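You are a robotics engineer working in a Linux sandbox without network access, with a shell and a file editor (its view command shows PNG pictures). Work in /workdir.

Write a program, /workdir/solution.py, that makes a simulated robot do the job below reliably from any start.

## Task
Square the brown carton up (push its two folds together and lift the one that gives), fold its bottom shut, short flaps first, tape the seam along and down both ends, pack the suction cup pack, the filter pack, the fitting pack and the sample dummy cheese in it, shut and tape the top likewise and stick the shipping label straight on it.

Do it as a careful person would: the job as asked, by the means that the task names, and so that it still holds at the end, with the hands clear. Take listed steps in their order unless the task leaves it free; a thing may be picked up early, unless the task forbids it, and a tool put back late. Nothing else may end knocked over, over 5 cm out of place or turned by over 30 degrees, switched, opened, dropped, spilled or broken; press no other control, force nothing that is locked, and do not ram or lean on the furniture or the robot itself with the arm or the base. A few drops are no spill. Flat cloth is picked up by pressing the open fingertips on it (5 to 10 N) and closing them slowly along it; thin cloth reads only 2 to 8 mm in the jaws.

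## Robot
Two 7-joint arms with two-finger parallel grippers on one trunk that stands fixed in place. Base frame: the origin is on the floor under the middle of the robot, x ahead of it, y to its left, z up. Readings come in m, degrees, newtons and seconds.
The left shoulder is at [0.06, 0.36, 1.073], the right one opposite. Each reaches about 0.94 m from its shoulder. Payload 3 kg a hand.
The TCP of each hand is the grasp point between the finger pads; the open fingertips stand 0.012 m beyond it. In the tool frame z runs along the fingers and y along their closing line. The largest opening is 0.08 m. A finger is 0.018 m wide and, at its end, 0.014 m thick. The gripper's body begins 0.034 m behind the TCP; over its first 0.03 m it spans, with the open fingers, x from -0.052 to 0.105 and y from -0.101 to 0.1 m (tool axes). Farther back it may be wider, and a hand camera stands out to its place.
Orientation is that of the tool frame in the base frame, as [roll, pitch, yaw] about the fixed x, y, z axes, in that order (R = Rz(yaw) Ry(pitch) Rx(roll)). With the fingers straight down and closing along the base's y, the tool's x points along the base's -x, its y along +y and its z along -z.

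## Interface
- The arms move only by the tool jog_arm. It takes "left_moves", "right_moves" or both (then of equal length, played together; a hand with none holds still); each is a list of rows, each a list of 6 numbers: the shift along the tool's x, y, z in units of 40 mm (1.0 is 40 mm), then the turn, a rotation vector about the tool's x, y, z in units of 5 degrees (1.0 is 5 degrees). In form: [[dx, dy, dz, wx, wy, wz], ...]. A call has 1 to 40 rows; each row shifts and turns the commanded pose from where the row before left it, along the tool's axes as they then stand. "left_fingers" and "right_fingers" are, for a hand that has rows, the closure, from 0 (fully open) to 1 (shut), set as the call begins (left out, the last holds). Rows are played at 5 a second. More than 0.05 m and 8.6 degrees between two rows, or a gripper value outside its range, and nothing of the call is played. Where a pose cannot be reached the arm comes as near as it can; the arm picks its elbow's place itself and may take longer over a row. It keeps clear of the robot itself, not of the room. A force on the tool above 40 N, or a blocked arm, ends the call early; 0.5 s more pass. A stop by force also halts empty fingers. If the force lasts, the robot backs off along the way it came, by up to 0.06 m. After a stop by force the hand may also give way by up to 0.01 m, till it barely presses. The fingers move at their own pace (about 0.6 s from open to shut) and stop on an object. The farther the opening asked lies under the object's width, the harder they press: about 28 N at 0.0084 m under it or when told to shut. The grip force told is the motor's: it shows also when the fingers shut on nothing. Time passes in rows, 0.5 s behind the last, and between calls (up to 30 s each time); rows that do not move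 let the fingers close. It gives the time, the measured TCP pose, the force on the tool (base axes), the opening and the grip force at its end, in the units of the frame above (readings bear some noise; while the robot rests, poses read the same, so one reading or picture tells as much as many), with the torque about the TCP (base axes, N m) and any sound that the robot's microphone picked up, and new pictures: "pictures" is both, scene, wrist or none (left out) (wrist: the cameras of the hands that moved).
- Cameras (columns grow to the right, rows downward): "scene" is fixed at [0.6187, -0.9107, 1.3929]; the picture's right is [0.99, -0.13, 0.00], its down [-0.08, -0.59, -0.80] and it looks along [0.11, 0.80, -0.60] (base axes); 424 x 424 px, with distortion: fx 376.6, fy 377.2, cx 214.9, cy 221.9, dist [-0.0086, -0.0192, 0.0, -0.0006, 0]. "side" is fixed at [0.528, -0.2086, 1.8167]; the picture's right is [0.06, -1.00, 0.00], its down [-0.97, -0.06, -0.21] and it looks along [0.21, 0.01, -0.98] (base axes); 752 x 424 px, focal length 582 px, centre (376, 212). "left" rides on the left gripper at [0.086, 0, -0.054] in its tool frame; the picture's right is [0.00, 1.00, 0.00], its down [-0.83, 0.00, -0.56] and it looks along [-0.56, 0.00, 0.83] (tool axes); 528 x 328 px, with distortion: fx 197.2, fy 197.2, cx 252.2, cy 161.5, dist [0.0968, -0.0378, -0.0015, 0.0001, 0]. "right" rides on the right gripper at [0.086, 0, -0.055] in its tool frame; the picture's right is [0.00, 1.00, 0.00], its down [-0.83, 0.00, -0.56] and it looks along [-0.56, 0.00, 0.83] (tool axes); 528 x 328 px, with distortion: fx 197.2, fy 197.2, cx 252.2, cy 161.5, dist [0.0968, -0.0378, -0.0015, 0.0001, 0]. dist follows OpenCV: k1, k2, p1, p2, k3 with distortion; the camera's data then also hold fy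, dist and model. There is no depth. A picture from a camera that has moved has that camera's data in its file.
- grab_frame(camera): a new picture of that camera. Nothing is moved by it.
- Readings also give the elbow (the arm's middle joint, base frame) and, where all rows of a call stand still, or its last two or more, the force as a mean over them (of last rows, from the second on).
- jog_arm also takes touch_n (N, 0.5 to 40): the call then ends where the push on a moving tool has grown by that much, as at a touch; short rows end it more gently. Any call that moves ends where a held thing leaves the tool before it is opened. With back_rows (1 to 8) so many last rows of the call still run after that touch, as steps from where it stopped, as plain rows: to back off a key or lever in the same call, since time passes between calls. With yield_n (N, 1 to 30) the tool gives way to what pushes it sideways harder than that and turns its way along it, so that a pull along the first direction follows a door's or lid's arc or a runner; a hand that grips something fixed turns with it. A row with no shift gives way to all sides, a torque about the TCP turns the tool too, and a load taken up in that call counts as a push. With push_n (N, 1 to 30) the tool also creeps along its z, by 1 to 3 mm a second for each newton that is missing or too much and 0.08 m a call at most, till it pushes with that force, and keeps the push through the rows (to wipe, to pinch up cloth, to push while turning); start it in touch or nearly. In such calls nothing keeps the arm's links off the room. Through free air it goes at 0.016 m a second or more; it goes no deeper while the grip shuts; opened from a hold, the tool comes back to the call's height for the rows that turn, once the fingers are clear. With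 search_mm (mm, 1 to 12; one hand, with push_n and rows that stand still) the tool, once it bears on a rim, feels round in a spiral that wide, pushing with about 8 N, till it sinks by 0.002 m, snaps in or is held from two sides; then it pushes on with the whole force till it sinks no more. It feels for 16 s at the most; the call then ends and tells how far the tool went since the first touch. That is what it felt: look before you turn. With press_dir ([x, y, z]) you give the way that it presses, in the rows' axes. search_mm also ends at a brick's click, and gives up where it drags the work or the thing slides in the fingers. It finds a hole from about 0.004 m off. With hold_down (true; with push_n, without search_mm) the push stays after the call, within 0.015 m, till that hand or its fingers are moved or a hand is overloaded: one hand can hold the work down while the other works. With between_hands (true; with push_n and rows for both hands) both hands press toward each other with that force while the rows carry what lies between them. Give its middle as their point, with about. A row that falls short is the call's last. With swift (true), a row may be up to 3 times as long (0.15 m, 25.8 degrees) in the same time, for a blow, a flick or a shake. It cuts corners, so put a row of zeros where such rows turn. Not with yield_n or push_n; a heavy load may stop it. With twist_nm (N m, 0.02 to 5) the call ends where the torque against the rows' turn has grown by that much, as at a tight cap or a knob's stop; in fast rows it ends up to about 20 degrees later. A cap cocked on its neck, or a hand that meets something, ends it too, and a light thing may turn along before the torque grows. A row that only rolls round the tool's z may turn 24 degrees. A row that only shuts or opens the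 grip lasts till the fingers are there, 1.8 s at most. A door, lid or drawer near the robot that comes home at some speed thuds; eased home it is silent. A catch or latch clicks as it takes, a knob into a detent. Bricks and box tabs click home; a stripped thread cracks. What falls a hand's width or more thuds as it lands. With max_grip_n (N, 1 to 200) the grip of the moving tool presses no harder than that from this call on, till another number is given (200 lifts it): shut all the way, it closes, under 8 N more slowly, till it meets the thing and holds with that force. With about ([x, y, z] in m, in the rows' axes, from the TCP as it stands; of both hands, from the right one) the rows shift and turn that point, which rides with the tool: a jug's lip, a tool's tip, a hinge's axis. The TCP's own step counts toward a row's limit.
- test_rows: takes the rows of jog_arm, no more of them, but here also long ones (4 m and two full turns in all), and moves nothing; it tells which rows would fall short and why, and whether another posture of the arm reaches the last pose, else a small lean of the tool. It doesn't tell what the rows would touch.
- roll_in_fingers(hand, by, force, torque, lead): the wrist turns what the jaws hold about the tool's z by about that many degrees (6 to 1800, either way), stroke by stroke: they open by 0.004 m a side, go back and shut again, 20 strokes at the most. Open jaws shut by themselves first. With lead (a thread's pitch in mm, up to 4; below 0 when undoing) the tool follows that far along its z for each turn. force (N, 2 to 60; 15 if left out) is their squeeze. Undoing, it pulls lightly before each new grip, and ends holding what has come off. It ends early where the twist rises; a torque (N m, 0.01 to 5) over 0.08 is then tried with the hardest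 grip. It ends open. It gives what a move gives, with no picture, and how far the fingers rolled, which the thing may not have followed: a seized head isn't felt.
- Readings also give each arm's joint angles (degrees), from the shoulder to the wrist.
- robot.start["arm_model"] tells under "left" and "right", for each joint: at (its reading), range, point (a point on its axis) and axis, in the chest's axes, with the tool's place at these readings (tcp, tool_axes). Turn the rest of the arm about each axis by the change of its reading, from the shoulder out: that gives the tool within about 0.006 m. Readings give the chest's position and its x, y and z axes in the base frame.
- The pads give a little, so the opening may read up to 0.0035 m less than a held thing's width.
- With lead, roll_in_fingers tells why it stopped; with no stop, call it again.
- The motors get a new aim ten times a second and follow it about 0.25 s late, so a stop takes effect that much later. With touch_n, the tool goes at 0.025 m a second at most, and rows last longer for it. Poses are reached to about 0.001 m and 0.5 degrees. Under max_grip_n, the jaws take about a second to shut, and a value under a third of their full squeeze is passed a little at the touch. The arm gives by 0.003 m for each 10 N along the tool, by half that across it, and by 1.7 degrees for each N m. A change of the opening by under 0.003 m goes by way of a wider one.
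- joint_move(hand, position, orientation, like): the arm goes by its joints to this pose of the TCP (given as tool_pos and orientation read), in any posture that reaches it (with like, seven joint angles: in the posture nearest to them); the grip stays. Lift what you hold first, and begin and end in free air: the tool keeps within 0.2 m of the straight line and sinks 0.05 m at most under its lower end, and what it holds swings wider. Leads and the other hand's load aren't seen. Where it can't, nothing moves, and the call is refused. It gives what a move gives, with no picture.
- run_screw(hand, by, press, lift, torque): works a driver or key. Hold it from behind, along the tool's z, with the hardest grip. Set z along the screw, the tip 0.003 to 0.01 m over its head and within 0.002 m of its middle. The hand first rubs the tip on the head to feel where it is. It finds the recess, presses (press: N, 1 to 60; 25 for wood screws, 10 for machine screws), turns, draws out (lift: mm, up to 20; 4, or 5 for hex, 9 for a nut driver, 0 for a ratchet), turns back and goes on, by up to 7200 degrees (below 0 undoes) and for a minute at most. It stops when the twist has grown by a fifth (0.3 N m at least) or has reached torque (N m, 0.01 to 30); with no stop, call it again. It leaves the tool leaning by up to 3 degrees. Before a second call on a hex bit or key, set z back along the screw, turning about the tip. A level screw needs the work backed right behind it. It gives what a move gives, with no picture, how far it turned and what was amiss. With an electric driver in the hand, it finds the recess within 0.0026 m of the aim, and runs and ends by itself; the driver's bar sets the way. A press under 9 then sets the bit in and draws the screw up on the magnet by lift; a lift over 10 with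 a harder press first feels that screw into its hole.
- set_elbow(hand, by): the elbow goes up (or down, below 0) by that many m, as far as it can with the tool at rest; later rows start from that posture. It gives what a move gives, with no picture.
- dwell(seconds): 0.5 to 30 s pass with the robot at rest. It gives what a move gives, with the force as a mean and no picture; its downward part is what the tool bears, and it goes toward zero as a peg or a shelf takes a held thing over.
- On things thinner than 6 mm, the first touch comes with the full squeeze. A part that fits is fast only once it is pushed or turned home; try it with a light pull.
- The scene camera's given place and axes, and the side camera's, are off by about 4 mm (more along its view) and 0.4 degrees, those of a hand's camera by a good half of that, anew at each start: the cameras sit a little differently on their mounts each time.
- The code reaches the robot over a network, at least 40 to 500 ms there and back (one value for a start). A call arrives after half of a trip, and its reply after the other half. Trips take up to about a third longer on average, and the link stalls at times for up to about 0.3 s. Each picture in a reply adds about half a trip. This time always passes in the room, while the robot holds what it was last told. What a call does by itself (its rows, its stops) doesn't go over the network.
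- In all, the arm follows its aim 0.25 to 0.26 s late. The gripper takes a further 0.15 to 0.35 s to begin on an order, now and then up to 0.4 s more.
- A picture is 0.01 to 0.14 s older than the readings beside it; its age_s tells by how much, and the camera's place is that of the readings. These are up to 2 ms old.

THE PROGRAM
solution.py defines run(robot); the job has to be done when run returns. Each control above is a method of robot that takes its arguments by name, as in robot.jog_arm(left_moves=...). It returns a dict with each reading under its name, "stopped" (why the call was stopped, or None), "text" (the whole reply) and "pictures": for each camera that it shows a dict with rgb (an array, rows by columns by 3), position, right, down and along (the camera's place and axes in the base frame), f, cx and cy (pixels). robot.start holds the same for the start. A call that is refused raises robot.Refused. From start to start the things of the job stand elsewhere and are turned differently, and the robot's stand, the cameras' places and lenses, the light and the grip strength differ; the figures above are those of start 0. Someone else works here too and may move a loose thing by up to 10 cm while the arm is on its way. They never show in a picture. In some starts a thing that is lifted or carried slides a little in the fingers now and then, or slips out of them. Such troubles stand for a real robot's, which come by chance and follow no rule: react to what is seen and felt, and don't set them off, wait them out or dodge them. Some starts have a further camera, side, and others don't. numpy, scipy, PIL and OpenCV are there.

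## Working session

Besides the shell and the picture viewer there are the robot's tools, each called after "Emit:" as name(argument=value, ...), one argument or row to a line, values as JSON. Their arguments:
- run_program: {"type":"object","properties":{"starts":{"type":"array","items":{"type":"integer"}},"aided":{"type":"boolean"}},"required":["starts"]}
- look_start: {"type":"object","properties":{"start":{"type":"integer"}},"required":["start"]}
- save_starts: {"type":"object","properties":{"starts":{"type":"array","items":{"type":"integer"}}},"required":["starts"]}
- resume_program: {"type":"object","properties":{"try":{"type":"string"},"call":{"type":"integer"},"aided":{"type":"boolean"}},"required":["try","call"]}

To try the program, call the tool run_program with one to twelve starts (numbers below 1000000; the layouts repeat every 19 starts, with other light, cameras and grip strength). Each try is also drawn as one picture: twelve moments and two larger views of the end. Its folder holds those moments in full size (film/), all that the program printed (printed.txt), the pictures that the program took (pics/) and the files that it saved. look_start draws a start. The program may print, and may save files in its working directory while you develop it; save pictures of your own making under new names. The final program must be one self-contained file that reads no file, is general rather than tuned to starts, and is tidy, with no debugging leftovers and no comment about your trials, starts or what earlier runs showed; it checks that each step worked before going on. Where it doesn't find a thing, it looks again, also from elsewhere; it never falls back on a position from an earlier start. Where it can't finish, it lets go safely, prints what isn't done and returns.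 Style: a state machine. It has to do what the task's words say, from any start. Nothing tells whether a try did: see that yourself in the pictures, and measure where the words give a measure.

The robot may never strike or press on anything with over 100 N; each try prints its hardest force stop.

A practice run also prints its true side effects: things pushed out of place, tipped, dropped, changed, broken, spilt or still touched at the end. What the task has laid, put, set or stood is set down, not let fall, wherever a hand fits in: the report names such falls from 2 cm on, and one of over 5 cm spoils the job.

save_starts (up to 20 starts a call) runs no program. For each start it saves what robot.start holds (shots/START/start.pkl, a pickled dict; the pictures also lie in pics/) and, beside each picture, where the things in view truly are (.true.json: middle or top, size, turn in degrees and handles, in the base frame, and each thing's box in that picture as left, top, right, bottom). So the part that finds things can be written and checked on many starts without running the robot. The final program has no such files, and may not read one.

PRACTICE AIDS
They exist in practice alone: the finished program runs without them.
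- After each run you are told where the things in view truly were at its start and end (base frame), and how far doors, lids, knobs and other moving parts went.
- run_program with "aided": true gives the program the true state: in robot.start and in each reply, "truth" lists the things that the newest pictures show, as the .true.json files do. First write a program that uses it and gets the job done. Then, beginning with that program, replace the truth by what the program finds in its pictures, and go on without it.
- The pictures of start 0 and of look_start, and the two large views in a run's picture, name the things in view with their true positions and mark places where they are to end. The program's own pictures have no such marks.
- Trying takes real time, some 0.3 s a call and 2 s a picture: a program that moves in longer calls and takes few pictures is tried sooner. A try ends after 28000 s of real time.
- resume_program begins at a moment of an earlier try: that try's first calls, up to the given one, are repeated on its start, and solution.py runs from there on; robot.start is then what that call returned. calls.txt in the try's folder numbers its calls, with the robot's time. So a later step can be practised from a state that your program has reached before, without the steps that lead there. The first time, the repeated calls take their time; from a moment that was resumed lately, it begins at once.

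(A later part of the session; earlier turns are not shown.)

Emit:
run_program(
  starts=[91,92,93,94,95,96,97,98,99,100,101,102],
  aided=true,
)

```text
start 91: the program ran to its end; ended at 649 s after 224 calls; force stops 0; side effects: none; picture: runs/056_start91/film.png
truly, at the start (base frame, m): brown carton middle [0.764, -0.224, 0.742], turned -88.0 degrees; suction cup pack middle [0.646, -0.058, 0.758], turned 93.0 degrees; brown carton inside top [0.722, -0.226, 0.818], turned -88.0 degrees; filter pack middle [0.608, 0.171, 0.76], turned -109.0 degrees; fitting pack middle [0.691, 0.106, 0.754], turned -179.0 degrees; sample dummy cheese middle [0.827, 0.176, 0.758], turned -112.0 degrees; shipping label middle [0.902, 0.055, 0.815], turned -105.0 degrees; brown carton back bottom flap middle [0.683, -0.378, 0.751], turned to 0.0 degrees (shut 90.0, open 0.0); brown carton front bottom flap middle [0.677, -0.228, 0.742], turned to 0.0 degrees (shut 90.0, open 0.0); brown carton left bottom flap middle [0.68, -0.198, 0.748], turned to 0.0 degrees (shut 90.0, open 0.0); brown carton right bottom flap middle [0.689, -0.408, 0.744], turned to -0.0 degrees (shut 90.0, open 0.0); brown carton back wall middle [0.77, -0.374, 0.751], turned to 178.0 degrees (shut 90.0, open 0.0); brown carton left wall middle [0.762, -0.194, 0.748], turned to 2.0 degrees (shut 90.0, open 0.0); brown carton right wall middle [0.771, -0.405, 0.744], turned to 2.0 degrees (shut 90.0, open 0.0)
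truly, at the end (base frame, m): brown carton middle [0.7, -0.26, 0.864], turned 8.0 degrees; suction cup pack middle [0.611, 0.013, 0.758], turned 117.0 degrees; brown carton inside top [0.69, -0.184, 0.906], turned 8.0 degrees; filter pack middle [0.608, 0.171, 0.76], turned -109.0 degrees; fitting pack middle [0.691, 0.106, 0.754], turned -179.0 degrees; sample dummy cheese middle [0.827, 0.176, 0.758], turned -112.0 degrees; shipping label middle [0.902, 0.055, 0.815], turned -105.0 degrees; brown carton right bottom flap middle [0.759, -0.174, 0.908], turned to 89.9 degrees (shut 90.0, open 0.0); brown carton back bottom flap middle [0.688, -0.146, 0.912], turned to 90.2 degrees (shut 90.0, open 0.0); brown carton front bottom flap middle [0.695, -0.223, 0.912], turned to 90.2 degrees (shut 90.0, open 0.0); brown carton right wall middle [0.797, -0.17, 0.864], turned to 88.7 degrees (shut 90.0, open 0.0); brown carton back wall middle [0.683, -0.108, 0.864], turned to 91.3 degrees (shut 90.0, open 0.0); brown carton left bottom flap middle [0.623, -0.194, 0.908], turned to 89.9 degrees (shut 90.0, open 0.0); brown carton right top flap middle [0.797, -0.17, 0.782], turned to -0.0 degrees (shut 90.0, open 0.0); brown carton left wall middle [0.585, -0.198, 0.864], turned to 88.7 degrees (shut 90.0, open 0.0); brown carton back top flap middle [0.683, -0.108, 0.778], turned to 1.2 degrees (shut 90.0, open 0.0)
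truly, parts that move: brown carton back bottom flap turns from 90 (shut) to 0 (open) degrees: 0 at the start, -105.8 to 90.3 on the way, 90.2 at the end; brown carton front bottom flap turns from 90 (shut) to 0 (open) degrees: 0 at the start, -109.7 to 90.3 on the way, 90.2 at the end; brown carton left bottom flap turns from 90 (shut) to 0 (open) degrees: 0 at the start, -4.5 to 108.4 on the way, 89.9 at the end; brown carton right bottom flap turns from 90 (shut) to 0 (open) degrees: -0 at the start, -1.8 to 108.1 on the way, 89.9 at the end; brown carton back wall turns from 90 (shut) to 0 (open) degrees: 178 at the start, 45.6 to 178 on the way, 91.3 at the end; brown carton left wall turns from 90 (shut) to 0 (open) degrees: 2 at the start, 2 to 134.4 on the way, 88.7 at the end; brown carton right wall turns from 90 (shut) to 0 (open) degrees: 2 at the start, 2 to 134.4 on the way, 88.7 at the end; brown carton back top flap turns from 90 (shut) to 0 (open) degrees: 0 at the start, -0.8 to 11.5 on the way, 1.2 at the end
return_gun: the held thing left the tool (injected)
Not done: pack the suction cup pack; pack the filter pack; pack the fitting pack; pack the sample dummy cheese; shut and tape its top; stick the label on

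start 92: the program ran to its end; ended at 487 s after 188 calls; force stops 0; side effects: none; picture: runs/056_start92/film.png
truly, at the start (base frame, m): brown carton middle [0.738, -0.223, 0.742], turned -118.0 degrees; suction cup pack middle [0.696, 0.247, 0.758], turned -66.0 degrees; brown carton inside top [0.7, -0.203, 0.818], turned -118.0 degrees; filter pack middle [0.811, -0.056, 0.76], turned -48.0 degrees; fitting pack middle [0.693, -0.03, 0.754], turned 65.0 degrees; sample dummy cheese middle [0.776, 0.063, 0.758], turned -62.0 degrees; shipping label middle [0.869, 0.128, 0.815], turned -101.0 degrees; brown carton back bottom flap middle [0.592, -0.315, 0.751], turned to 0.0 degrees (shut 90.0, open 0.0); brown carton back wall middle [0.668, -0.355, 0.751], turned to 178.0 degrees (shut 90.0, open 0.0); brown carton right bottom flap middle [0.581, -0.344, 0.744], turned to -0.0 degrees (shut 90.0, open 0.0); brown carton right wall middle [0.654, -0.382, 0.744], turned to 2.0 degrees (shut 90.0, open 0.0); brown carton back top flap middle [0.745, -0.395, 0.751], turned to 0.0 degrees (shut 90.0, open 0.0); brown carton right top flap middle [0.727, -0.42, 0.744], turned to -0.0 degrees (shut 90.0, open 0.0); brown carton front bottom flap middle [0.661, -0.182, 0.742], turned to 0.0 degrees (shut 90.0, open 0.0); brown carton left bottom flap middle [0.679, -0.158, 0.748], turned to 0.0 degrees (shut 90.0, open 0.0); brown carton left wall middle [0.752, -0.196, 0.748], turned to 2.0 degrees (shut 90.0, open 0.0)
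truly, at the end (base frame, m): brown carton middle [0.696, -0.276, 0.864], turned 2.0 degrees; suction cup pack middle [0.696, 0.247, 0.758], turned -66.0 degrees; brown carton inside top [0.693, -0.2, 0.906], turned 2.0 degrees; filter pack middle [0.672, 0.085, 0.76], turned -71.0 degrees; fitting pack middle [0.6, 0.012, 0.754], turned 118.0 degrees; sample dummy cheese middle [0.776, 0.063, 0.758], turned -62.0 degrees; shipping label middle [0.869, 0.128, 0.815], turned -101.0 degrees; brown carton right bottom flap middle [0.763, -0.197, 0.908], turned to 89.9 degrees (shut 90.0, open 0.0); brown carton back bottom flap middle [0.695, -0.161, 0.912], turned to 90.2 degrees (shut 90.0, open 0.0); brown carton front bottom flap middle [0.694, -0.238, 0.912], turned to 90.2 degrees (shut 90.0, open 0.0); brown carton right wall middle [0.801, -0.196, 0.864], turned to 88.9 degrees (shut 90.0, open 0.0); brown carton back wall middle [0.694, -0.123, 0.864], turned to 91.1 degrees (shut 90.0, open 0.0); brown carton left bottom flap middle [0.626, -0.202, 0.908], turned to 89.9 degrees (shut 90.0, open 0.0); brown carton right top flap middle [0.801, -0.196, 0.782], turned to -0.0 degrees (shut 90.0, open 0.0); brown carton left wall middle [0.588, -0.203, 0.864], turned to 88.9 degrees (shut 90.0, open 0.0); brown carton back top flap middle [0.694, -0.123, 0.778], turned to 1.1 degrees (shut 90.0, open 0.0)
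truly, parts that move: brown carton back bottom flap turns from 90 (shut) to 0 (open) degrees: 0 at the start, -108.3 to 90.3 on the way, 90.2 at the end; brown carton back wall turns from 90 (shut) to 0 (open) degrees: 178 at the start, 45 to 178 on the way, 91.1 at the end; brown carton right bottom flap turns from 90 (shut) to 0 (open) degrees: -0 at the start, -2 to 108.2 on the way, 89.9 at the end; brown carton right wall turns from 90 (shut) to 0 (open) degrees: 2 at the start, 2 to 135 on the way, 88.9 at the end; brown carton back top flap turns from 90 (shut) to 0 (open) degrees: 0 at the start, -1 to 12.6 on the way, 1.1 at the end; brown carton right top flap turns from 90 (shut) to 0 (open) degrees: -0 at the start, -0 to -0 on the way, -0 at the end; brown carton front bottom flap turns from 90 (shut) to 0 (open) degrees: 0 at the start, -111.1 to 90.3 on the way, 90.2 at the end; brown carton left bottom flap turns from 90 (shut) to 0 (open) degrees: 0 at the start, -4.2 to 110.6 on the way, 89.9 at the end
tape_near_half: the held thing left the tool (injected)
Not done: pack the suction cup pack; pack the filter pack; pack the fitting pack; pack the sample dummy cheese; shut and tape its top; stick the label on

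start 93: the program ran to its end; ended at 662 s after 243 calls; force stops 1, the hardest at 40 N; side effects: none; picture: runs/056_start93/film.png
truly, at the start (base frame, m): brown carton middle [0.681, -0.142, 0.742], turned -52.0 degrees; suction cup pack middle [0.679, 0.108, 0.758], turned -149.0 degrees; brown carton inside top [0.648, -0.168, 0.818], turned -52.0 degrees; filter pack middle [0.581, 0.072, 0.76], turned -57.0 degrees; fitting pack middle [0.727, 0.279, 0.754], turned 126.0 degrees; sample dummy cheese middle [0.794, 0.072, 0.758], turned -120.0 degrees; shipping label middle [0.921, 0.101, 0.815], turned -82.0 degrees; brown carton left bottom flap middle [0.598, -0.169, 0.748], turned to 0.0 degrees (shut 90.0, open 0.0); brown carton front bottom flap middle [0.613, -0.195, 0.742], turned to 0.0 degrees (shut 90.0, open 0.0); brown carton left wall middle [0.663, -0.119, 0.748], turned to 2.0 degrees (shut 90.0, open 0.0); brown carton back bottom flap middle [0.705, -0.314, 0.751], turned to 0.0 degrees (shut 90.0, open 0.0); brown carton back wall middle [0.773, -0.261, 0.751], turned to 178.0 degrees (shut 90.0, open 0.0); brown carton left top flap middle [0.728, -0.068, 0.748], turned to 0.0 degrees (shut 90.0, open 0.0); brown carton front top flap middle [0.75, -0.09, 0.742], turned to 0.0 degrees (shut 90.0, open 0.0); label feeder middle [0.947, 0.104, 0.777], turned -82.0 degrees
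truly, at the end (base frame, m): brown carton middle [0.692, -0.275, 0.864], turned 6.0 degrees; suction cup pack middle [0.679, 0.108, 0.758], turned -149.0 degrees; brown carton inside top [0.684, -0.199, 0.906], turned 6.0 degrees; filter pack middle [0.581, 0.072, 0.76], turned -57.0 degrees; fitting pack middle [0.727, 0.279, 0.754], turned 126.0 degrees; sample dummy cheese middle [0.794, 0.072, 0.758], turned -120.0 degrees; shipping label middle [0.921, 0.101, 0.815], turned -82.0 degrees; brown carton right bottom flap middle [0.756, -0.191, 0.908], turned to 89.9 degrees (shut 90.0, open 0.0); brown carton back bottom flap middle [0.687, -0.16, 0.912], turned to 90.2 degrees (shut 90.0, open 0.0); brown carton front bottom flap middle [0.688, -0.237, 0.912], turned to 90.2 degrees (shut 90.0, open 0.0); brown carton right wall middle [0.794, -0.188, 0.864], turned to 87.5 degrees (shut 90.0, open 0.0); brown carton back wall middle [0.683, -0.122, 0.864], turned to 92.5 degrees (shut 90.0, open 0.0); brown carton left bottom flap middle [0.619, -0.207, 0.908], turned to 89.9 degrees (shut 90.0, open 0.0); brown carton right top flap middle [0.794, -0.188, 0.782], turned to 0.0 degrees (shut 90.0, open 0.0); brown carton left wall middle [0.581, -0.209, 0.864], turned to 87.5 degrees (shut 90.0, open 0.0); brown carton back top flap middle [0.683, -0.123, 0.778], turned to 1.7 degrees (shut 90.0, open 0.0)
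truly, parts that move: brown carton left bottom flap turns from 90 (shut) to 0 (open) degrees: 0 at the start, -5.9 to 108.8 on the way, 89.9 at the end; brown carton front bottom flap turns from 90 (shut) to 0 (open) degrees: 0 at the start, -109.5 to 90.3 on the way, 90.2 at the end; brown carton left wall turns from 90 (shut) to 0 (open) degrees: 2 at the start, 2 to 134.8 on the way, 87.5 at the end; brown carton back bottom flap turns from 90 (shut) to 0 (open) degrees: 0 at the start, -110.5 to 90.3 on the way, 90.2 at the end; brown carton back wall turns from 90 (shut) to 0 (open) degrees: 178 at the start, 45.2 to 178 on the way, 92.5 at the end; brown carton left top flap turns from 90 (shut) to 0 (open) degrees: 0 at the start, 0 to 0 on the way, -0 at the end; brown carton front top flap turns from 90 (shut) to 0 (open) degrees: 0 at the start, -1.6 to 5 on the way, 0.9 at the end; brown carton back top flap turns from 90 (shut) to 0 (open) degrees: 0 at the start, -0.6 to 8.7 on the way, 1.7 at the end
aim_gun: the held thing left the tool (injected)
fetch_gun: stopped in row 28 (right hand): the held thing left the tool; the commanded pose is now the measured one
aim_gun: stopped in row 8 (right hand): the held thing left the tool; the commanded pose is now the measured one
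Not done: pack the suction cup pack; pack the filter pack; pack the fitting pack; pack the sample dummy cheese; shut and tape its top; stick the label on

start 94: the program ran to its end; ended at 633 s after 234 calls; force stops 0; side effects: none; picture: runs/056_start94/film.png
truly, at the start (base frame, m): brown carton middle [0.715, -0.205, 0.742], turned -90.0 degrees; suction cup pack middle [0.605, 0.125, 0.758], turned -86.0 degrees; brown carton inside top [0.673, -0.205, 0.818], turned -90.0 degrees; filter pack middle [0.592, -0.041, 0.76], turned 154.0 degrees; fitting pack middle [0.694, 0.083, 0.754], turned -85.0 degrees; sample dummy cheese middle [0.772, -0.041, 0.758], turned 162.0 degrees; shipping label middle [0.87, 0.065, 0.815], turned -90.0 degrees; brown carton back bottom flap middle [0.629, -0.355, 0.751], turned to 0.0 degrees (shut 90.0, open 0.0); brown carton front bottom flap middle [0.629, -0.205, 0.742], turned to 0.0 degrees (shut 90.0, open 0.0); brown carton right bottom flap middle [0.632, -0.385, 0.744], turned to -0.0 degrees (shut 90.0, open 0.0); brown carton left bottom flap middle [0.632, -0.175, 0.748], turned to 0.0 degrees (shut 90.0, open 0.0); brown carton back wall middle [0.715, -0.355, 0.751], turned to 178.0 degrees (shut 90.0, open 0.0); brown carton right wall middle [0.715, -0.386, 0.744], turned to 2.0 degrees (shut 90.0, open 0.0); brown carton left wall middle [0.715, -0.175, 0.748], turned to 2.0 degrees (shut 90.0, open 0.0); brown carton back top flap middle [0.801, -0.355, 0.751], turned to 0.0 degrees (shut 90.0, open 0.0); brown carton right top flap middle [0.797, -0.385, 0.744], turned to -0.0 degrees (shut 90.0, open 0.0)
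truly, at the end (base frame, m): brown carton middle [0.684, -0.278, 0.864], turned 2.0 degrees; suction cup pack middle [0.605, 0.125, 0.758], turned -86.0 degrees; brown carton inside top [0.681, -0.201, 0.906], turned 2.0 degrees; filter pack middle [0.599, 0.011, 0.76], turned 118.0 degrees; fitting pack middle [0.694, 0.083, 0.754], turned -85.0 degrees; sample dummy cheese middle [0.576, 0.216, 0.758], turned 140.0 degrees; shipping label middle [0.87, 0.065, 0.815], turned -90.0 degrees; brown carton right bottom flap middle [0.751, -0.198, 0.908], turned to 89.9 degrees (shut 90.0, open 0.0); brown carton back bottom flap middle [0.681, -0.163, 0.912], turned to 90.2 degrees (shut 90.0, open 0.0); brown carton front bottom flap middle [0.683, -0.24, 0.912], turned to 90.2 degrees (shut 90.0, open 0.0); brown carton right wall middle [0.789, -0.197, 0.864], turned to 89.4 degrees (shut 90.0, open 0.0); brown carton left bottom flap middle [0.613, -0.204, 0.908], turned to 89.9 degrees (shut 90.0, open 0.0); brown carton back wall middle [0.68, -0.125, 0.864], turned to 90.6 degrees (shut 90.0, open 0.0); brown carton right top flap middle [0.789, -0.197, 0.782], turned to -0.0 degrees (shut 90.0, open 0.0); brown carton left wall middle [0.575, -0.205, 0.864], turned to 89.4 degrees (shut 90.0, open 0.0); brown carton front top flap middle [0.684, -0.278, 0.778], turned to 0.9 degrees (shut 90.0, open 0.0)
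truly, parts that move: brown carton back bottom flap turns from 90 (shut) to 0 (open) degrees: 0 at the start, -106.9 to 90.3 on the way, 90.2 at the end; brown carton front bottom flap turns from 90 (shut) to 0 (open) degrees: 0 at the start, -109.9 to 90.3 on the way, 90.2 at the end; brown carton right bottom flap turns from 90 (shut) to 0 (open) degrees: -0 at the start, -1.5 to 110.2 on the way, 89.9 at the end; brown carton left bottom flap turns from 90 (shut) to 0 (open) degrees: 0 at the start, -5.8 to 109.6 on the way, 89.9 at the end; brown carton back wall turns from 90 (shut) to 0 (open) degrees: 178 at the start, 45.6 to 178 on the way, 90.6 at the end; brown carton right wall turns from 90 (shut) to 0 (open) degrees: 2 at the start, 2 to 134.4 on the way, 89.4 at the end; brown carton left wall turns from 90 (shut) to 0 (open) degrees: 2 at the start, 2 to 134.4 on the way, 89.4 at the end; brown carton back top flap turns from 90 (shut) to 0 (open) degrees: 0 at the start, -0.7 to 11.2 on the way, 1.9 at the end
aim_gun: the held thing left the tool (injected)
Not done: pack the suction cup pack; pack the filter pack; pack the fitting pack; pack the sample dummy cheese; shut and tape its top; stick the label on

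start 95: the program ran to its end; ended at 475 s after 170 calls; force stops 0; side effects: none; picture: runs/056_start95/film.png
truly, at the start (base frame, m): brown carton middle [0.667, -0.21, 0.742], turned -76.0 degrees; suction cup pack middle [0.607, 0.105, 0.758], turned -22.0 degrees; brown carton inside top [0.627, -0.22, 0.818], turned -76.0 degrees; filter pack middle [0.691, 0.004, 0.76], turned 52.0 degrees; fitting pack middle [0.772, 0.056, 0.754], turned 77.0 degrees; sample dummy cheese middle [0.779, 0.196, 0.758], turned -177.0 degrees; shipping label middle [0.872, 0.017, 0.815], turned -88.0 degrees; brown carton left bottom flap middle [0.58, -0.201, 0.748], turned to 0.0 degrees (shut 90.0, open 0.0); brown carton front bottom flap middle [0.584, -0.231, 0.742], turned to 0.0 degrees (shut 90.0, open 0.0); brown carton back bottom flap middle [0.62, -0.376, 0.751], turned to 0.0 degrees (shut 90.0, open 0.0); brown carton left wall middle [0.66, -0.181, 0.748], turned to 2.0 degrees (shut 90.0, open 0.0); brown carton back wall middle [0.704, -0.355, 0.751], turned to 178.0 degrees (shut 90.0, open 0.0); brown carton left top flap middle [0.74, -0.161, 0.748], turned to 0.0 degrees (shut 90.0, open 0.0); brown carton front top flap middle [0.751, -0.189, 0.742], turned to 0.0 degrees (shut 90.0, open 0.0); brown carton back top flap middle [0.788, -0.334, 0.751], turned to 0.0 degrees (shut 90.0, open 0.0); label feeder middle [0.898, 0.017, 0.777], turned -88.0 degrees
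truly, at the end (base frame, m): brown carton middle [0.687, -0.284, 0.864], turned 1.0 degrees; suction cup pack middle [0.607, 0.105, 0.758], turned -22.0 degrees; brown carton inside top [0.686, -0.208, 0.906], turned 1.0 degrees; filter pack middle [0.695, 0.072, 0.76], turned -15.0 degrees; fitting pack middle [0.599, 0.203, 0.754], turned 40.0 degrees; sample dummy cheese middle [0.779, 0.196, 0.758], turned -177.0 degrees; shipping label middle [0.872, 0.017, 0.815], turned -88.0 degrees; blue tape gun middle [0.704, -0.56, 0.769], turned -6.0 degrees; brown carton back wall middle [0.689, -0.131, 0.864], turned to 92.0 degrees (shut 90.0, open 0.0); brown carton back bottom flap middle [0.69, -0.169, 0.912], turned to 90.1 degrees (shut 90.0, open 0.0); brown carton front bottom flap middle [0.687, -0.246, 0.912], turned to 90.1 degrees (shut 90.0, open 0.0); label feeder middle [0.898, 0.017, 0.777], turned -88.0 degrees; brown carton left bottom flap middle [0.62, -0.21, 0.908], turned to 89.8 degrees (shut 90.0, open 0.0); brown carton right bottom flap middle [0.757, -0.205, 0.908], turned to 89.8 degrees (shut 90.0, open 0.0); brown carton back top flap middle [0.689, -0.132, 0.778], turned to 1.6 degrees (shut 90.0, open 0.0); brown carton front top flap middle [0.687, -0.283, 0.778], turned to 1.3 degrees (shut 90.0, open 0.0)
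truly, parts that move: brown carton left bottom flap turns from 90 (shut) to 0 (open) degrees: 0 at the start, -5.5 to 106.3 on the way, 89.8 at the end; brown carton front bottom flap turns from 90 (shut) to 0 (open) degrees: 0 at the start, -105.8 to 90.3 on the way, 90.1 at the end; brown carton back bottom flap turns from 90 (shut) to 0 (open) degrees: 0 at the start, -109.5 to 90.3 on the way, 90.1 at the end; brown carton left wall turns from 90 (shut) to 0 (open) degrees: 2 at the start, 2 to 134.8 on the way, 88 at the end; brown carton back wall turns from 90 (shut) to 0 (open) degrees: 178 at the start, 45.2 to 178 on the way, 92 at the end; brown carton left top flap turns from 90 (shut) to 0 (open) degrees: 0 at the start, 0 to 0 on the way, 0 at the end; brown carton front top flap turns from 90 (shut) to 0 (open) degrees: 0 at the start, -2.2 to 4.1 on the way, 1.3 at the end; brown carton back top flap turns from 90 (shut) to 0 (open) degrees: 0 at the start, -0.6 to 4.7 on the way, 1.6 at the end
tape_far_half: the held thing left the tool (injected)
cut_tape: the tape gun's roller has missed the carton
cut_tape: the tape gun's roller has missed the carton
cut_tape: the tape gun's roller has missed the carton
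cut_tape: the tape gun's roller has missed the carton
cut_tape: the tape gun's roller has missed the carton
Not done: shut and tape its bottom; pack the suction cup pack; pack the filter pack; pack the fitting pack; pack the sample dummy cheese; shut and tape its top; stick the label on; put the tape gun back

start 96: the program ran to its end; ended at 737 s after 313 calls; force stops 0; side effects: none; picture: runs/056_start96/film.png
truly, at the start (base frame, m): brown carton middle [0.696, -0.245, 0.742], turned -85.0 degrees; suction cup pack middle [0.585, -0.003, 0.758], turned -155.0 degrees; brown carton inside top [0.654, -0.249, 0.818], turned -85.0 degrees; filter pack middle [0.667, 0.215, 0.76], turned -136.0 degrees; fitting pack middle [0.721, 0.115, 0.754], turned -179.0 degrees; sample dummy cheese middle [0.691, -0.071, 0.758], turned -44.0 degrees; shipping label middle [0.898, 0.049, 0.815], turned -59.0 degrees; brown carton back bottom flap middle [0.625, -0.402, 0.751], turned to 0.0 degrees (shut 90.0, open 0.0); brown carton front bottom flap middle [0.61, -0.253, 0.742], turned to 0.0 degrees (shut 90.0, open 0.0); brown carton left bottom flap middle [0.611, -0.223, 0.748], turned to 0.0 degrees (shut 90.0, open 0.0); brown carton right bottom flap middle [0.631, -0.432, 0.744], turned to -0.0 degrees (shut 90.0, open 0.0); brown carton back wall middle [0.711, -0.394, 0.751], turned to 178.0 degrees (shut 90.0, open 0.0); brown carton left wall middle [0.693, -0.215, 0.748], turned to 2.0 degrees (shut 90.0, open 0.0); brown carton back top flap middle [0.797, -0.386, 0.751], turned to 0.0 degrees (shut 90.0, open 0.0); brown carton left top flap middle [0.776, -0.207, 0.748], turned to 0.0 degrees (shut 90.0, open 0.0); brown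 carton front top flap middle [0.782, -0.237, 0.742], turned to 0.0 degrees (shut 90.0, open 0.0)
truly, at the end (base frame, m): brown carton middle [0.678, -0.278, 0.864], turned 3.0 degrees; suction cup pack middle [0.588, 0.072, 0.758], turned -87.0 degrees; brown carton inside top [0.675, -0.201, 0.906], turned 3.0 degrees; filter pack middle [0.667, 0.215, 0.76], turned -136.0 degrees; fitting pack middle [0.721, 0.115, 0.754], turned -179.0 degrees; sample dummy cheese middle [0.696, 0.036, 0.758], turned -51.0 degrees; shipping label middle [0.898, 0.049, 0.815], turned -59.0 degrees; blue tape gun middle [0.709, -0.555, 0.767], turned -113.0 degrees; brown carton back bottom flap middle [0.678, -0.152, 0.939], turned to 46.1 degrees (shut 90.0, open 0.0); brown carton back wall middle [0.677, -0.124, 0.864], turned to 92.2 degrees (shut 90.0, open 0.0); brown carton front bottom flap middle [0.677, -0.251, 0.939], turned to 45.6 degrees (shut 90.0, open 0.0); label feeder middle [0.92, 0.062, 0.777], turned -59.0 degrees; brown carton right bottom flap middle [0.746, -0.197, 0.909], turned to 88.5 degrees (shut 90.0, open 0.0); brown carton left bottom flap middle [0.609, -0.205, 0.909], turned to 88.5 degrees (shut 90.0, open 0.0); brown carton back top flap middle [0.677, -0.125, 0.778], turned to 1.3 degrees (shut 90.0, open 0.0); brown carton front top flap middle [0.678, -0.278, 0.778], turned to 0.0 degrees (shut 90.0, open 0.0)
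truly, parts that move: brown carton back bottom flap turns from 90 (shut) to 0 (open) degrees: 0 at the start, -108.2 to 90.3 on the way, 46.1 at the end; brown carton front bottom flap turns from 90 (shut) to 0 (open) degrees: 0 at the start, -109.1 to 90.3 on the way, 45.6 at the end; brown carton left bottom flap turns from 90 (shut) to 0 (open) degrees: 0 at the start, -4.8 to 107.7 on the way, 88.5 at the end; brown carton right bottom flap turns from 90 (shut) to 0 (open) degrees: -0 at the start, -1.6 to 110.3 on the way, 88.5 at the end; brown carton back wall turns from 90 (shut) to 0 (open) degrees: 178 at the start, 45 to 178 on the way, 92.2 at the end; brown carton left wall turns from 90 (shut) to 0 (open) degrees: 2 at the start, 2 to 135 on the way, 87.8 at the end; brown carton back top flap turns from 90 (shut) to 0 (open) degrees: 0 at the start, -0.6 to 7.6 on the way, 1.3 at the end; brown carton left top flap turns from 90 (shut) to 0 (open) degrees: 0 at the start, 0 to 0 on the way, 0 at the end
aim_gun: the held thing left the tool (injected)
fetch_gun: the tape gun doesn't come to lie ready
fetch_gun: the tape gun doesn't come to lie ready
fetch_gun: the tape gun doesn't come to lie ready
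fetch_gun: the tape gun doesn't come to lie ready
fetch_gun: the tape gun doesn't come to lie ready
fetch_gun: the tape gun doesn't come to lie ready
fetch_gun: the tape gun doesn't come to lie ready
Not done: shut and tape its bottom; pack the suction cup pack; pack the filter pack; pack the fitting pack; pack the sample dummy cheese; shut and tape its top; stick the label on; put the tape gun back

start 97: the program ran to its end; ended at 689 s after 285 calls; force stops 0; side effects: none; picture: runs/056_start97/film.png
truly, at the start (base frame, m): brown carton middle [0.665, -0.135, 0.742], turned -91.0 degrees; suction cup pack middle [0.629, 0.198, 0.758], turned 148.0 degrees; brown carton inside top [0.623, -0.134, 0.818], turned -91.0 degrees; filter pack middle [0.646, 0.057, 0.76], turned 95.0 degrees; fitting pack middle [0.74, 0.186, 0.754], turned 160.0 degrees; sample dummy cheese middle [0.776, 0.021, 0.758], turned -95.0 degrees; shipping label middle [0.87, 0.115, 0.815], turned -90.0 degrees; brown carton back bottom flap middle [0.576, -0.283, 0.751], turned to 0.0 degrees (shut 90.0, open 0.0); brown carton front bottom flap middle [0.579, -0.133, 0.742], turned to 0.0 degrees (shut 90.0, open 0.0); brown carton left bottom flap middle [0.584, -0.103, 0.748], turned to 0.0 degrees (shut 90.0, open 0.0); brown carton right bottom flap middle [0.58, -0.313, 0.744], turned to -0.0 degrees (shut 90.0, open 0.0); brown carton back wall middle [0.663, -0.285, 0.751], turned to 178.0 degrees (shut 90.0, open 0.0); brown carton left wall middle [0.666, -0.105, 0.748], turned to 2.0 degrees (shut 90.0, open 0.0); label feeder middle [0.896, 0.115, 0.777], turned -90.0 degrees; brown carton right wall middle [0.662, -0.315, 0.744], turned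 to 2.0 degrees (shut 90.0, open 0.0); brown carton back top flap middle [0.749, -0.286, 0.751], turned to 0.0 degrees (shut 90.0, open 0.0)
truly, at the end (base frame, m): brown carton middle [0.681, -0.285, 0.864], turned 1.0 degrees; suction cup pack middle [0.629, 0.198, 0.758], turned 148.0 degrees; brown carton inside top [0.679, -0.208, 0.906], turned 1.0 degrees; filter pack middle [0.646, 0.057, 0.76], turned 95.0 degrees; fitting pack middle [0.74, 0.186, 0.754], turned 160.0 degrees; sample dummy cheese middle [0.776, 0.021, 0.758], turned -95.0 degrees; shipping label middle [0.87, 0.115, 0.815], turned -90.0 degrees; blue tape gun middle [0.718, -0.516, 0.767], turned -156.0 degrees; brown carton front bottom flap middle [0.68, -0.258, 0.939], turned to 44.7 degrees (shut 90.0, open 0.0); label feeder middle [0.896, 0.115, 0.777], turned -90.0 degrees; brown carton back bottom flap middle [0.682, -0.159, 0.938], turned to 46.6 degrees (shut 90.0, open 0.0); brown carton back wall middle [0.681, -0.132, 0.864], turned to 91.5 degrees (shut 90.0, open 0.0); brown carton left bottom flap middle [0.612, -0.211, 0.91], turned to 87.9 degrees (shut 90.0, open 0.0); brown carton front top flap middle [0.681, -0.285, 0.778], turned to 1.0 degrees (shut 90.0, open 0.0)
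truly, parts that move: brown carton back bottom flap turns from 90 (shut) to 0 (open) degrees: 0 at the start, -106.1 to 90.3 on the way, 46.6 at the end; brown carton front bottom flap turns from 90 (shut) to 0 (open) degrees: 0 at the start, -109.6 to 90.3 on the way, 44.7 at the end; brown carton left bottom flap turns from 90 (shut) to 0 (open) degrees: 0 at the start, -6.3 to 109.5 on the way, 87.9 at the end; brown carton right bottom flap turns from 90 (shut) to 0 (open) degrees: -0 at the start, -0.1 to 113.3 on the way, 88 at the end; brown carton back wall turns from 90 (shut) to 0 (open) degrees: 178 at the start, 45 to 178 on the way, 91.5 at the end; brown carton left wall turns from 90 (shut) to 0 (open) degrees: 2 at the start, 2 to 135 on the way, 88.5 at the end; brown carton right wall turns from 90 (shut) to 0 (open) degrees: 2 at the start, 2 to 135 on the way, 88.5 at the end; brown carton back top flap turns from 90 (shut) to 0 (open) degrees: 0 at the start, -1.8 to 5.3 on the way, 1.4 at the end
aim_gun: the held thing left the tool (injected)
fetch_gun: the tape gun doesn't come to lie ready
fetch_gun: the tape gun doesn't come to lie ready
fetch_gun: the tape gun doesn't come to lie ready
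fetch_gun: the tape gun doesn't come to lie ready
fetch_gun: the tape gun doesn't come to lie ready
fetch_gun: the tape gun doesn't come to lie ready
fetch_gun: the tape gun doesn't come to lie ready
Not done: shut and tape its bottom; pack the suction cup pack; pack the filter pack; pack the fitting pack; pack the sample dummy cheese; shut and tape its top; stick the label on; put the tape gun back

start 98: the program ran to its end; ended at 649 s after 232 calls; force stops 0; side effects: none; picture: runs/056_start98/film.png
truly, at the start (base frame, m): brown carton middle [0.727, -0.324, 0.742], turned -89.0 degrees; suction cup pack middle [0.686, 0.18, 0.758], turned -13.0 degrees; brown carton inside top [0.685, -0.324, 0.818], turned -89.0 degrees; filter pack middle [0.685, -0.067, 0.76], turned 39.0 degrees; fitting pack middle [0.615, 0.025, 0.754], turned 11.0 degrees; sample dummy cheese middle [0.865, -0.163, 0.758], turned 12.0 degrees; shipping label middle [0.866, 0.069, 0.815], turned -90.0 degrees; brown carton left bottom flap middle [0.644, -0.295, 0.748], turned to 0.0 degrees (shut 90.0, open 0.0); brown carton front bottom flap middle [0.64, -0.325, 0.742], turned to 0.0 degrees (shut 90.0, open 0.0); brown carton back bottom flap middle [0.642, -0.475, 0.751], turned to 0.0 degrees (shut 90.0, open 0.0); brown carton left wall middle [0.726, -0.294, 0.748], turned to 2.0 degrees (shut 90.0, open 0.0); label feeder middle [0.892, 0.069, 0.777], turned -90.0 degrees; brown carton right bottom flap middle [0.646, -0.505, 0.744], turned to -0.0 degrees (shut 90.0, open 0.0); brown carton back wall middle [0.728, -0.474, 0.751], turned to 178.0 degrees (shut 90.0, open 0.0); brown carton right wall middle [0.729, -0.504, 0.744], turned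 to 2.0 degrees (shut 90.0, open 0.0)
truly, at the end (base frame, m): brown carton middle [0.665, -0.319, 0.864], turned -5.0 degrees; suction cup pack middle [0.686, 0.18, 0.758], turned -13.0 degrees; brown carton inside top [0.671, -0.243, 0.906], turned -5.0 degrees; filter pack middle [0.707, 0.085, 0.76], turned 33.0 degrees; fitting pack middle [0.624, 0.012, 0.754], turned -71.0 degrees; sample dummy cheese middle [0.586, 0.107, 0.758], turned 20.0 degrees; shipping label middle [0.866, 0.069, 0.815], turned -90.0 degrees; blue tape gun middle [0.727, -0.626, 0.769], turned 0.0 degrees; brown carton front bottom flap middle [0.667, -0.292, 0.939], turned to 45.1 degrees (shut 90.0, open 0.0); brown carton back bottom flap middle [0.676, -0.193, 0.939], turned to 45.0 degrees (shut 90.0, open 0.0); label feeder middle [0.892, 0.069, 0.777], turned -90.0 degrees; brown carton left bottom flap middle [0.603, -0.236, 0.911], turned to 86.5 degrees (shut 90.0, open 0.0); brown carton back wall middle [0.678, -0.166, 0.864], turned to 90.1 degrees (shut 90.0, open 0.0); brown carton front top flap middle [0.665, -0.319, 0.778], turned to 0.5 degrees (shut 90.0, open 0.0); brown carton left wall middle [0.565, -0.233, 0.864], turned to 89.9 degrees (shut 90.0, open 0.0)
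truly, parts that move: brown carton left bottom flap turns from 90 (shut) to 0 (open) degrees: 0 at the start, -5.6 to 107.8 on the way, 86.5 at the end; brown carton front bottom flap turns from 90 (shut) to 0 (open) degrees: 0 at the start, -106.9 to 90.3 on the way, 45.1 at the end; brown carton back bottom flap turns from 90 (shut) to 0 (open) degrees: 0 at the start, -110.6 to 90.3 on the way, 45 at the end; brown carton left wall turns from 90 (shut) to 0 (open) degrees: 2 at the start, 2 to 134.9 on the way, 89.9 at the end; brown carton right bottom flap turns from 90 (shut) to 0 (open) degrees: -0 at the start, -1.5 to 108.9 on the way, 86.5 at the end; brown carton back wall turns from 90 (shut) to 0 (open) degrees: 178 at the start, 45.1 to 178 on the way, 90.1 at the end; brown carton right wall turns from 90 (shut) to 0 (open) degrees: 2 at the start, 2 to 134.9 on the way, 89.9 at the end; brown carton back top flap turns from 90 (shut) to 0 (open) degrees: 0 at the start, -0.4 to 5.2 on the way, 0.9 at the end
square_up: the carton has slipped from between the hands
aim_gun: the held thing left the tool (injected)
hold_flaps: the long flaps don't go down level
hold_flaps: the shut carton is not to be seen
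while letting go: a pose was out of reach
hold_flaps: a pose was out of reach
while letting go: a pose was out of reach
while letting go: a pose was out of reach
hold_flaps: a pose was out of reach
Not done: shut and tape its bottom; pack the suction cup pack; pack the filter pack; pack the fitting pack; pack the sample dummy cheese; shut and tape its top; stick the label on; put the tape gun back

start 99: the program ran to its end; ended at 559 s after 215 calls; force stops 0; side effects: none; picture: runs/056_start99/film.png
truly, at the start (base frame, m): brown carton middle [0.765, -0.155, 0.742], turned -90.0 degrees; suction cup pack middle [0.804, 0.127, 0.758], turned -67.0 degrees; brown carton inside top [0.723, -0.155, 0.818], turned -90.0 degrees; filter pack middle [0.618, 0.145, 0.76], turned 139.0 degrees; fitting pack middle [0.732, 0.249, 0.754], turned -126.0 degrees; sample dummy cheese middle [0.737, 0.01, 0.758], turned -75.0 degrees; shipping label middle [0.92, 0.115, 0.815], turned -90.0 degrees; brown carton back bottom flap middle [0.679, -0.305, 0.751], turned to 0.0 degrees (shut 90.0, open 0.0); brown carton front bottom flap middle [0.679, -0.155, 0.742], turned to 0.0 degrees (shut 90.0, open 0.0); brown carton right bottom flap middle [0.683, -0.335, 0.744], turned to -0.0 degrees (shut 90.0, open 0.0); brown carton left bottom flap middle [0.683, -0.125, 0.748], turned to 0.0 degrees (shut 90.0, open 0.0); brown carton back wall middle [0.765, -0.305, 0.751], turned to 178.0 degrees (shut 90.0, open 0.0); brown carton right wall middle [0.765, -0.335, 0.744], turned to 2.0 degrees (shut 90.0, open 0.0); brown carton left wall middle [0.765, -0.125, 0.748], turned to 2.0 degrees (shut 90.0, open 0.0); label feeder middle [0.946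, 0.115, 0.777], turned -90.0 degrees; brown carton back top flap middle [0.851, -0.305, 0.751], turned to 0.0 degrees (shut 90.0, open 0.0)
truly, at the end (base frame, m): brown carton middle [0.68, -0.283, 0.864], turned 2.0 degrees; suction cup pack middle [0.753, 0.128, 0.758], turned -67.0 degrees; brown carton inside top [0.677, -0.206, 0.906], turned 2.0 degrees; filter pack middle [0.618, 0.145, 0.76], turned 139.0 degrees; fitting pack middle [0.732, 0.249, 0.754], turned -126.0 degrees; sample dummy cheese middle [0.737, 0.01, 0.758], turned -75.0 degrees; shipping label middle [0.92, 0.115, 0.815], turned -90.0 degrees; brown carton back bottom flap middle [0.678, -0.157, 0.939], turned to 46.1 degrees (shut 90.0, open 0.0); brown carton front bottom flap middle [0.679, -0.256, 0.939], turned to 45.0 degrees (shut 90.0, open 0.0); brown carton back wall middle [0.677, -0.129, 0.864], turned to 91.3 degrees (shut 90.0, open 0.0); label feeder middle [0.946, 0.115, 0.777], turned -90.0 degrees; brown carton left bottom flap middle [0.61, -0.21, 0.91], turned to 87.7 degrees (shut 90.0, open 0.0); brown carton right bottom flap middle [0.747, -0.203, 0.91], turned to 87.7 degrees (shut 90.0, open 0.0); brown carton back top flap middle [0.677, -0.13, 0.778], turned to 1.3 degrees (shut 90.0, open 0.0); brown carton front top flap middle [0.68, -0.283, 0.778], turned to 0.8 degrees (shut 90.0, open 0.0)
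truly, parts that move: brown carton back bottom flap turns from 90 (shut) to 0 (open) degrees: 0 at the start, -107.1 to 90.3 on the way, 46.1 at the end; brown carton front bottom flap turns from 90 (shut) to 0 (open) degrees: 0 at the start, -109.5 to 90.3 on the way, 45 at the end; brown carton right bottom flap turns from 90 (shut) to 0 (open) degrees: -0 at the start, -1.3 to 111.2 on the way, 87.7 at the end; brown carton left bottom flap turns from 90 (shut) to 0 (open) degrees: 0 at the start, -6.6 to 108.1 on the way, 87.7 at the end; brown carton back wall turns from 90 (shut) to 0 (open) degrees: 178 at the start, 45.4 to 178 on the way, 91.3 at the end; brown carton right wall turns from 90 (shut) to 0 (open) degrees: 2 at the start, 2 to 134.6 on the way, 88.7 at the end; brown carton left wall turns from 90 (shut) to 0 (open) degrees: 2 at the start, 2 to 134.6 on the way, 88.7 at the end; brown carton back top flap turns from 90 (shut) to 0 (open) degrees: 0 at the start, -0.9 to 8.7 on the way, 1.3 at the end
aim_gun: the held thing left the tool (injected)
fetch_gun: the tape gun is not to be seen
fetch_gun: the tape gun is not to be seen
fetch_gun: the tape gun is not to be seen
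fetch_gun: the tape gun is not to be seen
fetch_gun: the tape gun is not to be seen
fetch_gun: the tape gun is not to be seen
fetch_gun: the tape gun is not to be seen
Not done: shut and tape its bottom; pack the suction cup pack; pack the filter pack; pack the fitting pack; pack the sample dummy cheese; shut and tape its top; stick the label on; put the tape gun back

start 100: the program ran to its end; ended at 546 s after 238 calls; force stops 0; side effects: none; picture: runs/056_start100/film.png
truly, at the start (base frame, m): brown carton middle [0.792, -0.293, 0.742], turned -117.0 degrees; suction cup pack middle [0.705, -0.095, 0.758], turned 110.0 degrees; brown carton inside top [0.754, -0.274, 0.818], turned -117.0 degrees; filter pack middle [0.836, -0.098, 0.76], turned -46.0 degrees; fitting pack middle [0.708, 0.104, 0.754], turned 67.0 degrees; sample dummy cheese middle [0.659, 0.009, 0.758], turned -37.0 degrees; shipping label middle [0.825, 0.05, 0.815], turned -64.0 degrees; brown carton back bottom flap middle [0.648, -0.389, 0.751], turned to 0.0 degrees (shut 90.0, open 0.0); brown carton front bottom flap middle [0.715, -0.255, 0.742], turned to 0.0 degrees (shut 90.0, open 0.0); brown carton left bottom flap middle [0.732, -0.229, 0.748], turned to 0.0 degrees (shut 90.0, open 0.0); brown carton back wall middle [0.725, -0.427, 0.751], turned to 178.0 degrees (shut 90.0, open 0.0)
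truly, at the end (base frame, m): brown carton middle [0.687, -0.278, 0.864], turned 1.0 degrees; suction cup pack middle [0.635, 0.166, 0.758], turned 103.0 degrees; brown carton inside top [0.686, -0.201, 0.906], turned 1.0 degrees; filter pack middle [0.732, 0.206, 0.76], turned -23.0 degrees; fitting pack middle [0.708, 0.104, 0.754], turned 67.0 degrees; sample dummy cheese middle [0.659, 0.009, 0.758], turned -37.0 degrees; shipping label middle [0.825, 0.05, 0.815], turned -64.0 degrees; brown carton back wall middle [0.691, -0.124, 0.864], turned to 92.5 degrees (shut 90.0, open 0.0); label feeder middle [0.849, 0.061, 0.777], turned -64.0 degrees; brown carton back bottom flap middle [0.691, -0.162, 0.912], turned to 89.9 degrees (shut 90.0, open 0.0); brown carton front bottom flap middle [0.686, -0.24, 0.912], turned to 90.0 degrees (shut 90.0, open 0.0); brown carton left bottom flap middle [0.62, -0.203, 0.908], turned to 89.7 degrees (shut 90.0, open 0.0); brown carton right bottom flap middle [0.757, -0.199, 0.908], turned to 89.7 degrees (shut 90.0, open 0.0); brown carton back top flap middle [0.691, -0.125, 0.778], turned to 0.7 degrees (shut 90.0, open 0.0); brown carton front top flap middle [0.687, -0.277, 0.778], turned to 1.7 degrees (shut 90.0, open 0.0); brown carton left wall middle [0.582, -0.202, 0.864], turned to 87.5 degrees (shut 90.0, open 0.0)
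truly, parts that move: brown carton back bottom flap turns from 90 (shut) to 0 (open) degrees: 0 at the start, -106.7 to 90.3 on the way, 89.9 at the end; brown carton front bottom flap turns from 90 (shut) to 0 (open) degrees: 0 at the start, -108.7 to 90.3 on the way, 90 at the end; brown carton left bottom flap turns from 90 (shut) to 0 (open) degrees: 0 at the start, -4.8 to 107.2 on the way, 89.7 at the end; brown carton back wall turns from 90 (shut) to 0 (open) degrees: 178 at the start, 45.6 to 178 on the way, 92.5 at the end; brown carton back top flap turns from 90 (shut) to 0 (open) degrees: 0 at the start, -1.3 to 8.4 on the way, 0.7 at the end; brown carton left wall turns from 90 (shut) to 0 (open) degrees: 2 at the start, 2 to 134.4 on the way, 87.5 at the end; brown carton left top flap turns from 90 (shut) to 0 (open) degrees: 0 at the start, 0 to 0 on the way, 0 at the end; brown carton front top flap turns from 90 (shut) to 0 (open) degrees: 0 at the start, 0 to 2.9 on the way, 1.7 at the end
tape_far_half: the held thing left the tool (injected)
fetch_gun: the tape gun is not to be seen
fetch_gun: the tape gun is not to be seen
fetch_gun: the tape gun is not to be seen
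fetch_gun: the tape gun is not to be seen
fetch_gun: the tape gun is not to be seen
fetch_gun: the tape gun is not to be seen
Not done: shut and tape its bottom; pack the suction cup pack; pack the filter pack; pack the fitting pack; pack the sample dummy cheese; shut and tape its top; stick the label on; put the tape gun back

start 101: the program ran to its end; ended at 893 s after 375 calls; force stops 1, the hardest at 40 N; side effects: none; picture: runs/056_start101/film.png
truly, at the start (base frame, m): brown carton middle [0.665, -0.257, 0.742], turned -95.0 degrees; suction cup pack middle [0.634, -0.067, 0.758], turned 103.0 degrees; brown carton inside top [0.623, -0.253, 0.818], turned -95.0 degrees; filter pack middle [0.664, 0.062, 0.76], turned -31.0 degrees; fitting pack middle [0.847, 0.071, 0.754], turned 32.0 degrees; sample dummy cheese middle [0.689, 0.159, 0.758], turned 175.0 degrees; shipping label middle [0.824, -0.052, 0.815], turned -95.0 degrees; brown carton left bottom flap middle [0.586, -0.22, 0.748], turned to 0.0 degrees (shut 90.0, open 0.0); brown carton front bottom flap middle [0.579, -0.25, 0.742], turned to 0.0 degrees (shut 90.0, open 0.0); brown carton back bottom flap middle [0.567, -0.399, 0.751], turned to 0.0 degrees (shut 90.0, open 0.0); brown carton right bottom flap middle [0.568, -0.43, 0.744], turned to -0.0 degrees (shut 90.0, open 0.0); brown carton left wall middle [0.668, -0.227, 0.748], turned to 2.0 degrees (shut 90.0, open 0.0); brown carton back wall middle [0.653, -0.406, 0.751], turned to 178.0 degrees (shut 90.0, open 0.0); brown carton left top flap middle [0.75, -0.234, 0.748], turned to 0.0 degrees (shut 90.0, open 0.0); brown carton front top flap middle [0.751, -0.264, 0.742], turned to 0.0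 degrees (shut 90.0, open 0.0); brown carton back top flap middle [0.739, -0.414, 0.751], turned to 0.0 degrees (shut 90.0, open 0.0)
truly, at the end (base frame, m): brown carton middle [0.414, -0.104, 0.036], turned -114.0 degrees; suction cup pack middle [0.597, 0.013, 0.758], turned 121.0 degrees; brown carton inside top [0.337, -0.07, 0.059], turned -114.0 degrees; filter pack middle [0.664, 0.062, 0.76], turned -31.0 degrees; fitting pack middle [0.825, 0.112, 0.754], turned 31.0 degrees; sample dummy cheese middle [0.689, 0.159, 0.758], turned 175.0 degrees; shipping label middle [0.824, -0.052, 0.815], turned -95.0 degrees; blue tape gun middle [0.802, -0.737, 0.769], turned 2.0 degrees; label feeder middle [0.85, -0.054, 0.777], turned -95.0 degrees
truly, parts that move: brown carton left bottom flap turns from 90 (shut) to 0 (open) degrees: 0 at the start, -5.8 to 107.2 on the way, 88.4 at the end; brown carton front bottom flap turns from 90 (shut) to 0 (open) degrees: 0 at the start, -107.6 to 90.3 on the way, 42.5 at the end; brown carton back bottom flap turns from 90 (shut) to 0 (open) degrees: 0 at the start, -110.2 to 90.3 on the way, 32.3 at the end; brown carton right bottom flap turns from 90 (shut) to 0 (open) degrees: -0 at the start, -1.5 to 118.2 on the way, 88.1 at the end; brown carton left wall turns from 90 (shut) to 0 (open) degrees: 2 at the start, 2 to 135 on the way, 89.6 at the end; brown carton back wall turns from 90 (shut) to 0 (open) degrees: 178 at the start, 45 to 178 on the way, 92.2 at the end; brown carton left top flap turns from 90 (shut) to 0 (open) degrees: 0 at the start, 0 to 0 on the way, 0 at the end; brown carton front top flap turns from 90 (shut) to 0 (open) degrees: 0 at the start, -3.2 to 1.4 on the way, 1.3 at the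 end
true_up: a pose was out of reach
aim_gun: the held thing left the tool (injected)
fetch_gun: a hand met something on its way in
hold_flaps: the long flaps don't go down level
aim_gun: stopped in row 5 (left hand): the force on the tool passed its limit at 40 N (the readings are from after the stop); the commanded pose is now the measured one
check_tape: tape is missing from the seam or from an end
hold_flaps: the long flaps don't go down level
hold_flaps: the long flaps don't go down level
hold_flaps: the long flaps don't go down level
Not done: shut and tape its bottom; pack the suction cup pack; pack the filter pack; pack the fitting pack; pack the sample dummy cheese; shut and tape its top; stick the label on

start 102: the program ran to its end; ended at 829 s after 356 calls; force stops 0; side effects: none; picture: runs/056_start102/film.png
truly, at the start (base frame, m): brown carton middle [0.704, -0.207, 0.742], turned -58.0 degrees; suction cup pack middle [0.599, 0.212, 0.758], turned 96.0 degrees; brown carton inside top [0.668, -0.229, 0.818], turned -58.0 degrees; filter pack middle [0.658, -0.037, 0.76], turned 18.0 degrees; fitting pack middle [0.664, 0.085, 0.754], turned -16.0 degrees; sample dummy cheese middle [0.765, 0.033, 0.758], turned 11.0 degrees; shipping label middle [0.894, 0.159, 0.815], turned -115.0 degrees; brown carton left bottom flap middle [0.618, -0.225, 0.748], turned to 0.0 degrees (shut 90.0, open 0.0); brown carton front bottom flap middle [0.631, -0.253, 0.742], turned to 0.0 degrees (shut 90.0, open 0.0); brown carton left wall middle [0.688, -0.181, 0.748], turned to 2.0 degrees (shut 90.0, open 0.0); brown carton back bottom flap middle [0.711, -0.379, 0.751], turned to 0.0 degrees (shut 90.0, open 0.0); brown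 carton back wall middle [0.784, -0.333, 0.751], turned to 178.0 degrees (shut 90.0, open 0.0); brown carton left top flap middle [0.757, -0.137, 0.748], turned to 0.0 degrees (shut 90.0, open 0.0); brown carton front top flap middle [0.777, -0.16, 0.742], turned to 0.0 degrees (shut 90.0, open 0.0); brown carton back top flap middle [0.857, -0.287, 0.751], turned to 0.0 degrees (shut 90.0, open 0.0); blue tape gun middle [0.761, -0.588, 0.769], turned 0.0 degrees
truly, at the end (base frame, m): brown carton middle [0.687, -0.271, 0.864], turned 0.0 degrees; suction cup pack middle [0.599, 0.212, 0.758], turned 96.0 degrees; brown carton inside top [0.687, -0.194, 0.906], turned 0.0 degrees; filter pack middle [0.576, 0.013, 0.76], turned -49.0 degrees; fitting pack middle [0.664, 0.085, 0.754], turned -16.0 degrees; sample dummy cheese middle [0.765, 0.033, 0.758], turned 11.0 degrees; shipping label middle [0.894, 0.159, 0.815], turned -115.0 degrees; brown carton right bottom flap middle [0.758, -0.192, 0.908], turned to 89.9 degrees (shut 90.0, open 0.0); brown carton back bottom flap middle [0.692, -0.155, 0.912], turned to 90.2 degrees (shut 90.0, open 0.0); brown carton front bottom flap middle [0.687, -0.233, 0.912], turned to 90.2 degrees (shut 90.0, open 0.0); brown carton right wall middle [0.796, -0.193, 0.864], turned to 87.7 degrees (shut 90.0, open 0.0); brown carton left bottom flap middle [0.621, -0.196, 0.908], turned to 89.9 degrees (shut 90.0, open 0.0); brown carton back wall middle [0.692, -0.117, 0.864], turned to 92.3 degrees (shut 90.0, open 0.0); brown carton right top flap middle [0.796, -0.194, 0.782], turned to -0.0 degrees (shut 90.0, open 0.0); brown carton left wall middle [0.583, -0.195, 0.864], turned to 87.7 degrees (shut 90.0, open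 0.0); brown carton back top flap middle [0.692, -0.118, 0.778], turned to 1.8 degrees (shut 90.0, open 0.0)
truly, parts that move: brown carton left bottom flap turns from 90 (shut) to 0 (open) degrees: 0 at the start, -5.4 to 109.2 on the way, 89.9 at the end; brown carton front bottom flap turns from 90 (shut) to 0 (open) degrees: 0 at the start, -108.3 to 90.3 on the way, 90.2 at the end; brown carton left wall turns from 90 (shut) to 0 (open) degrees: 2 at the start, 2 to 135 on the way, 87.7 at the end; brown carton back bottom flap turns from 90 (shut) to 0 (open) degrees: 0 at the start, -109.2 to 90.3 on the way, 90.2 at the end; brown carton back wall turns from 90 (shut) to 0 (open) degrees: 178 at the start, 45 to 178 on the way, 92.3 at the end; brown carton left top flap turns from 90 (shut) to 0 (open) degrees: 0 at the start, 0 to 0 on the way, 0 at the end; brown carton front top flap turns from 90 (shut) to 0 (open) degrees: 0 at the start, -0.9 to 2.6 on the way, -0.5 at the end; brown carton back top flap turns from 90 (shut) to 0 (open) degrees: 0 at the start, -0.1 to 6.6 on the way, 1.8 at the end
return_gun: the held thing left the tool (injected)
fetch_gun: the tape gun is not to be seen
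fetch_gun: the tape gun is not to be seen
fetch_gun: the tape gun is not to be seen
fetch_gun: the tape gun is not to be seen
fetch_gun: the tape gun doesn't come to lie ready
fetch_gun: the tape gun doesn't come to lie ready
fetch_gun: the tape gun doesn't come to lie ready
Not done: pack the suction cup pack; pack the filter pack; pack the fitting pack; pack the sample dummy cheese; shut and tape its top; stick the label on; put the tape gun back
```

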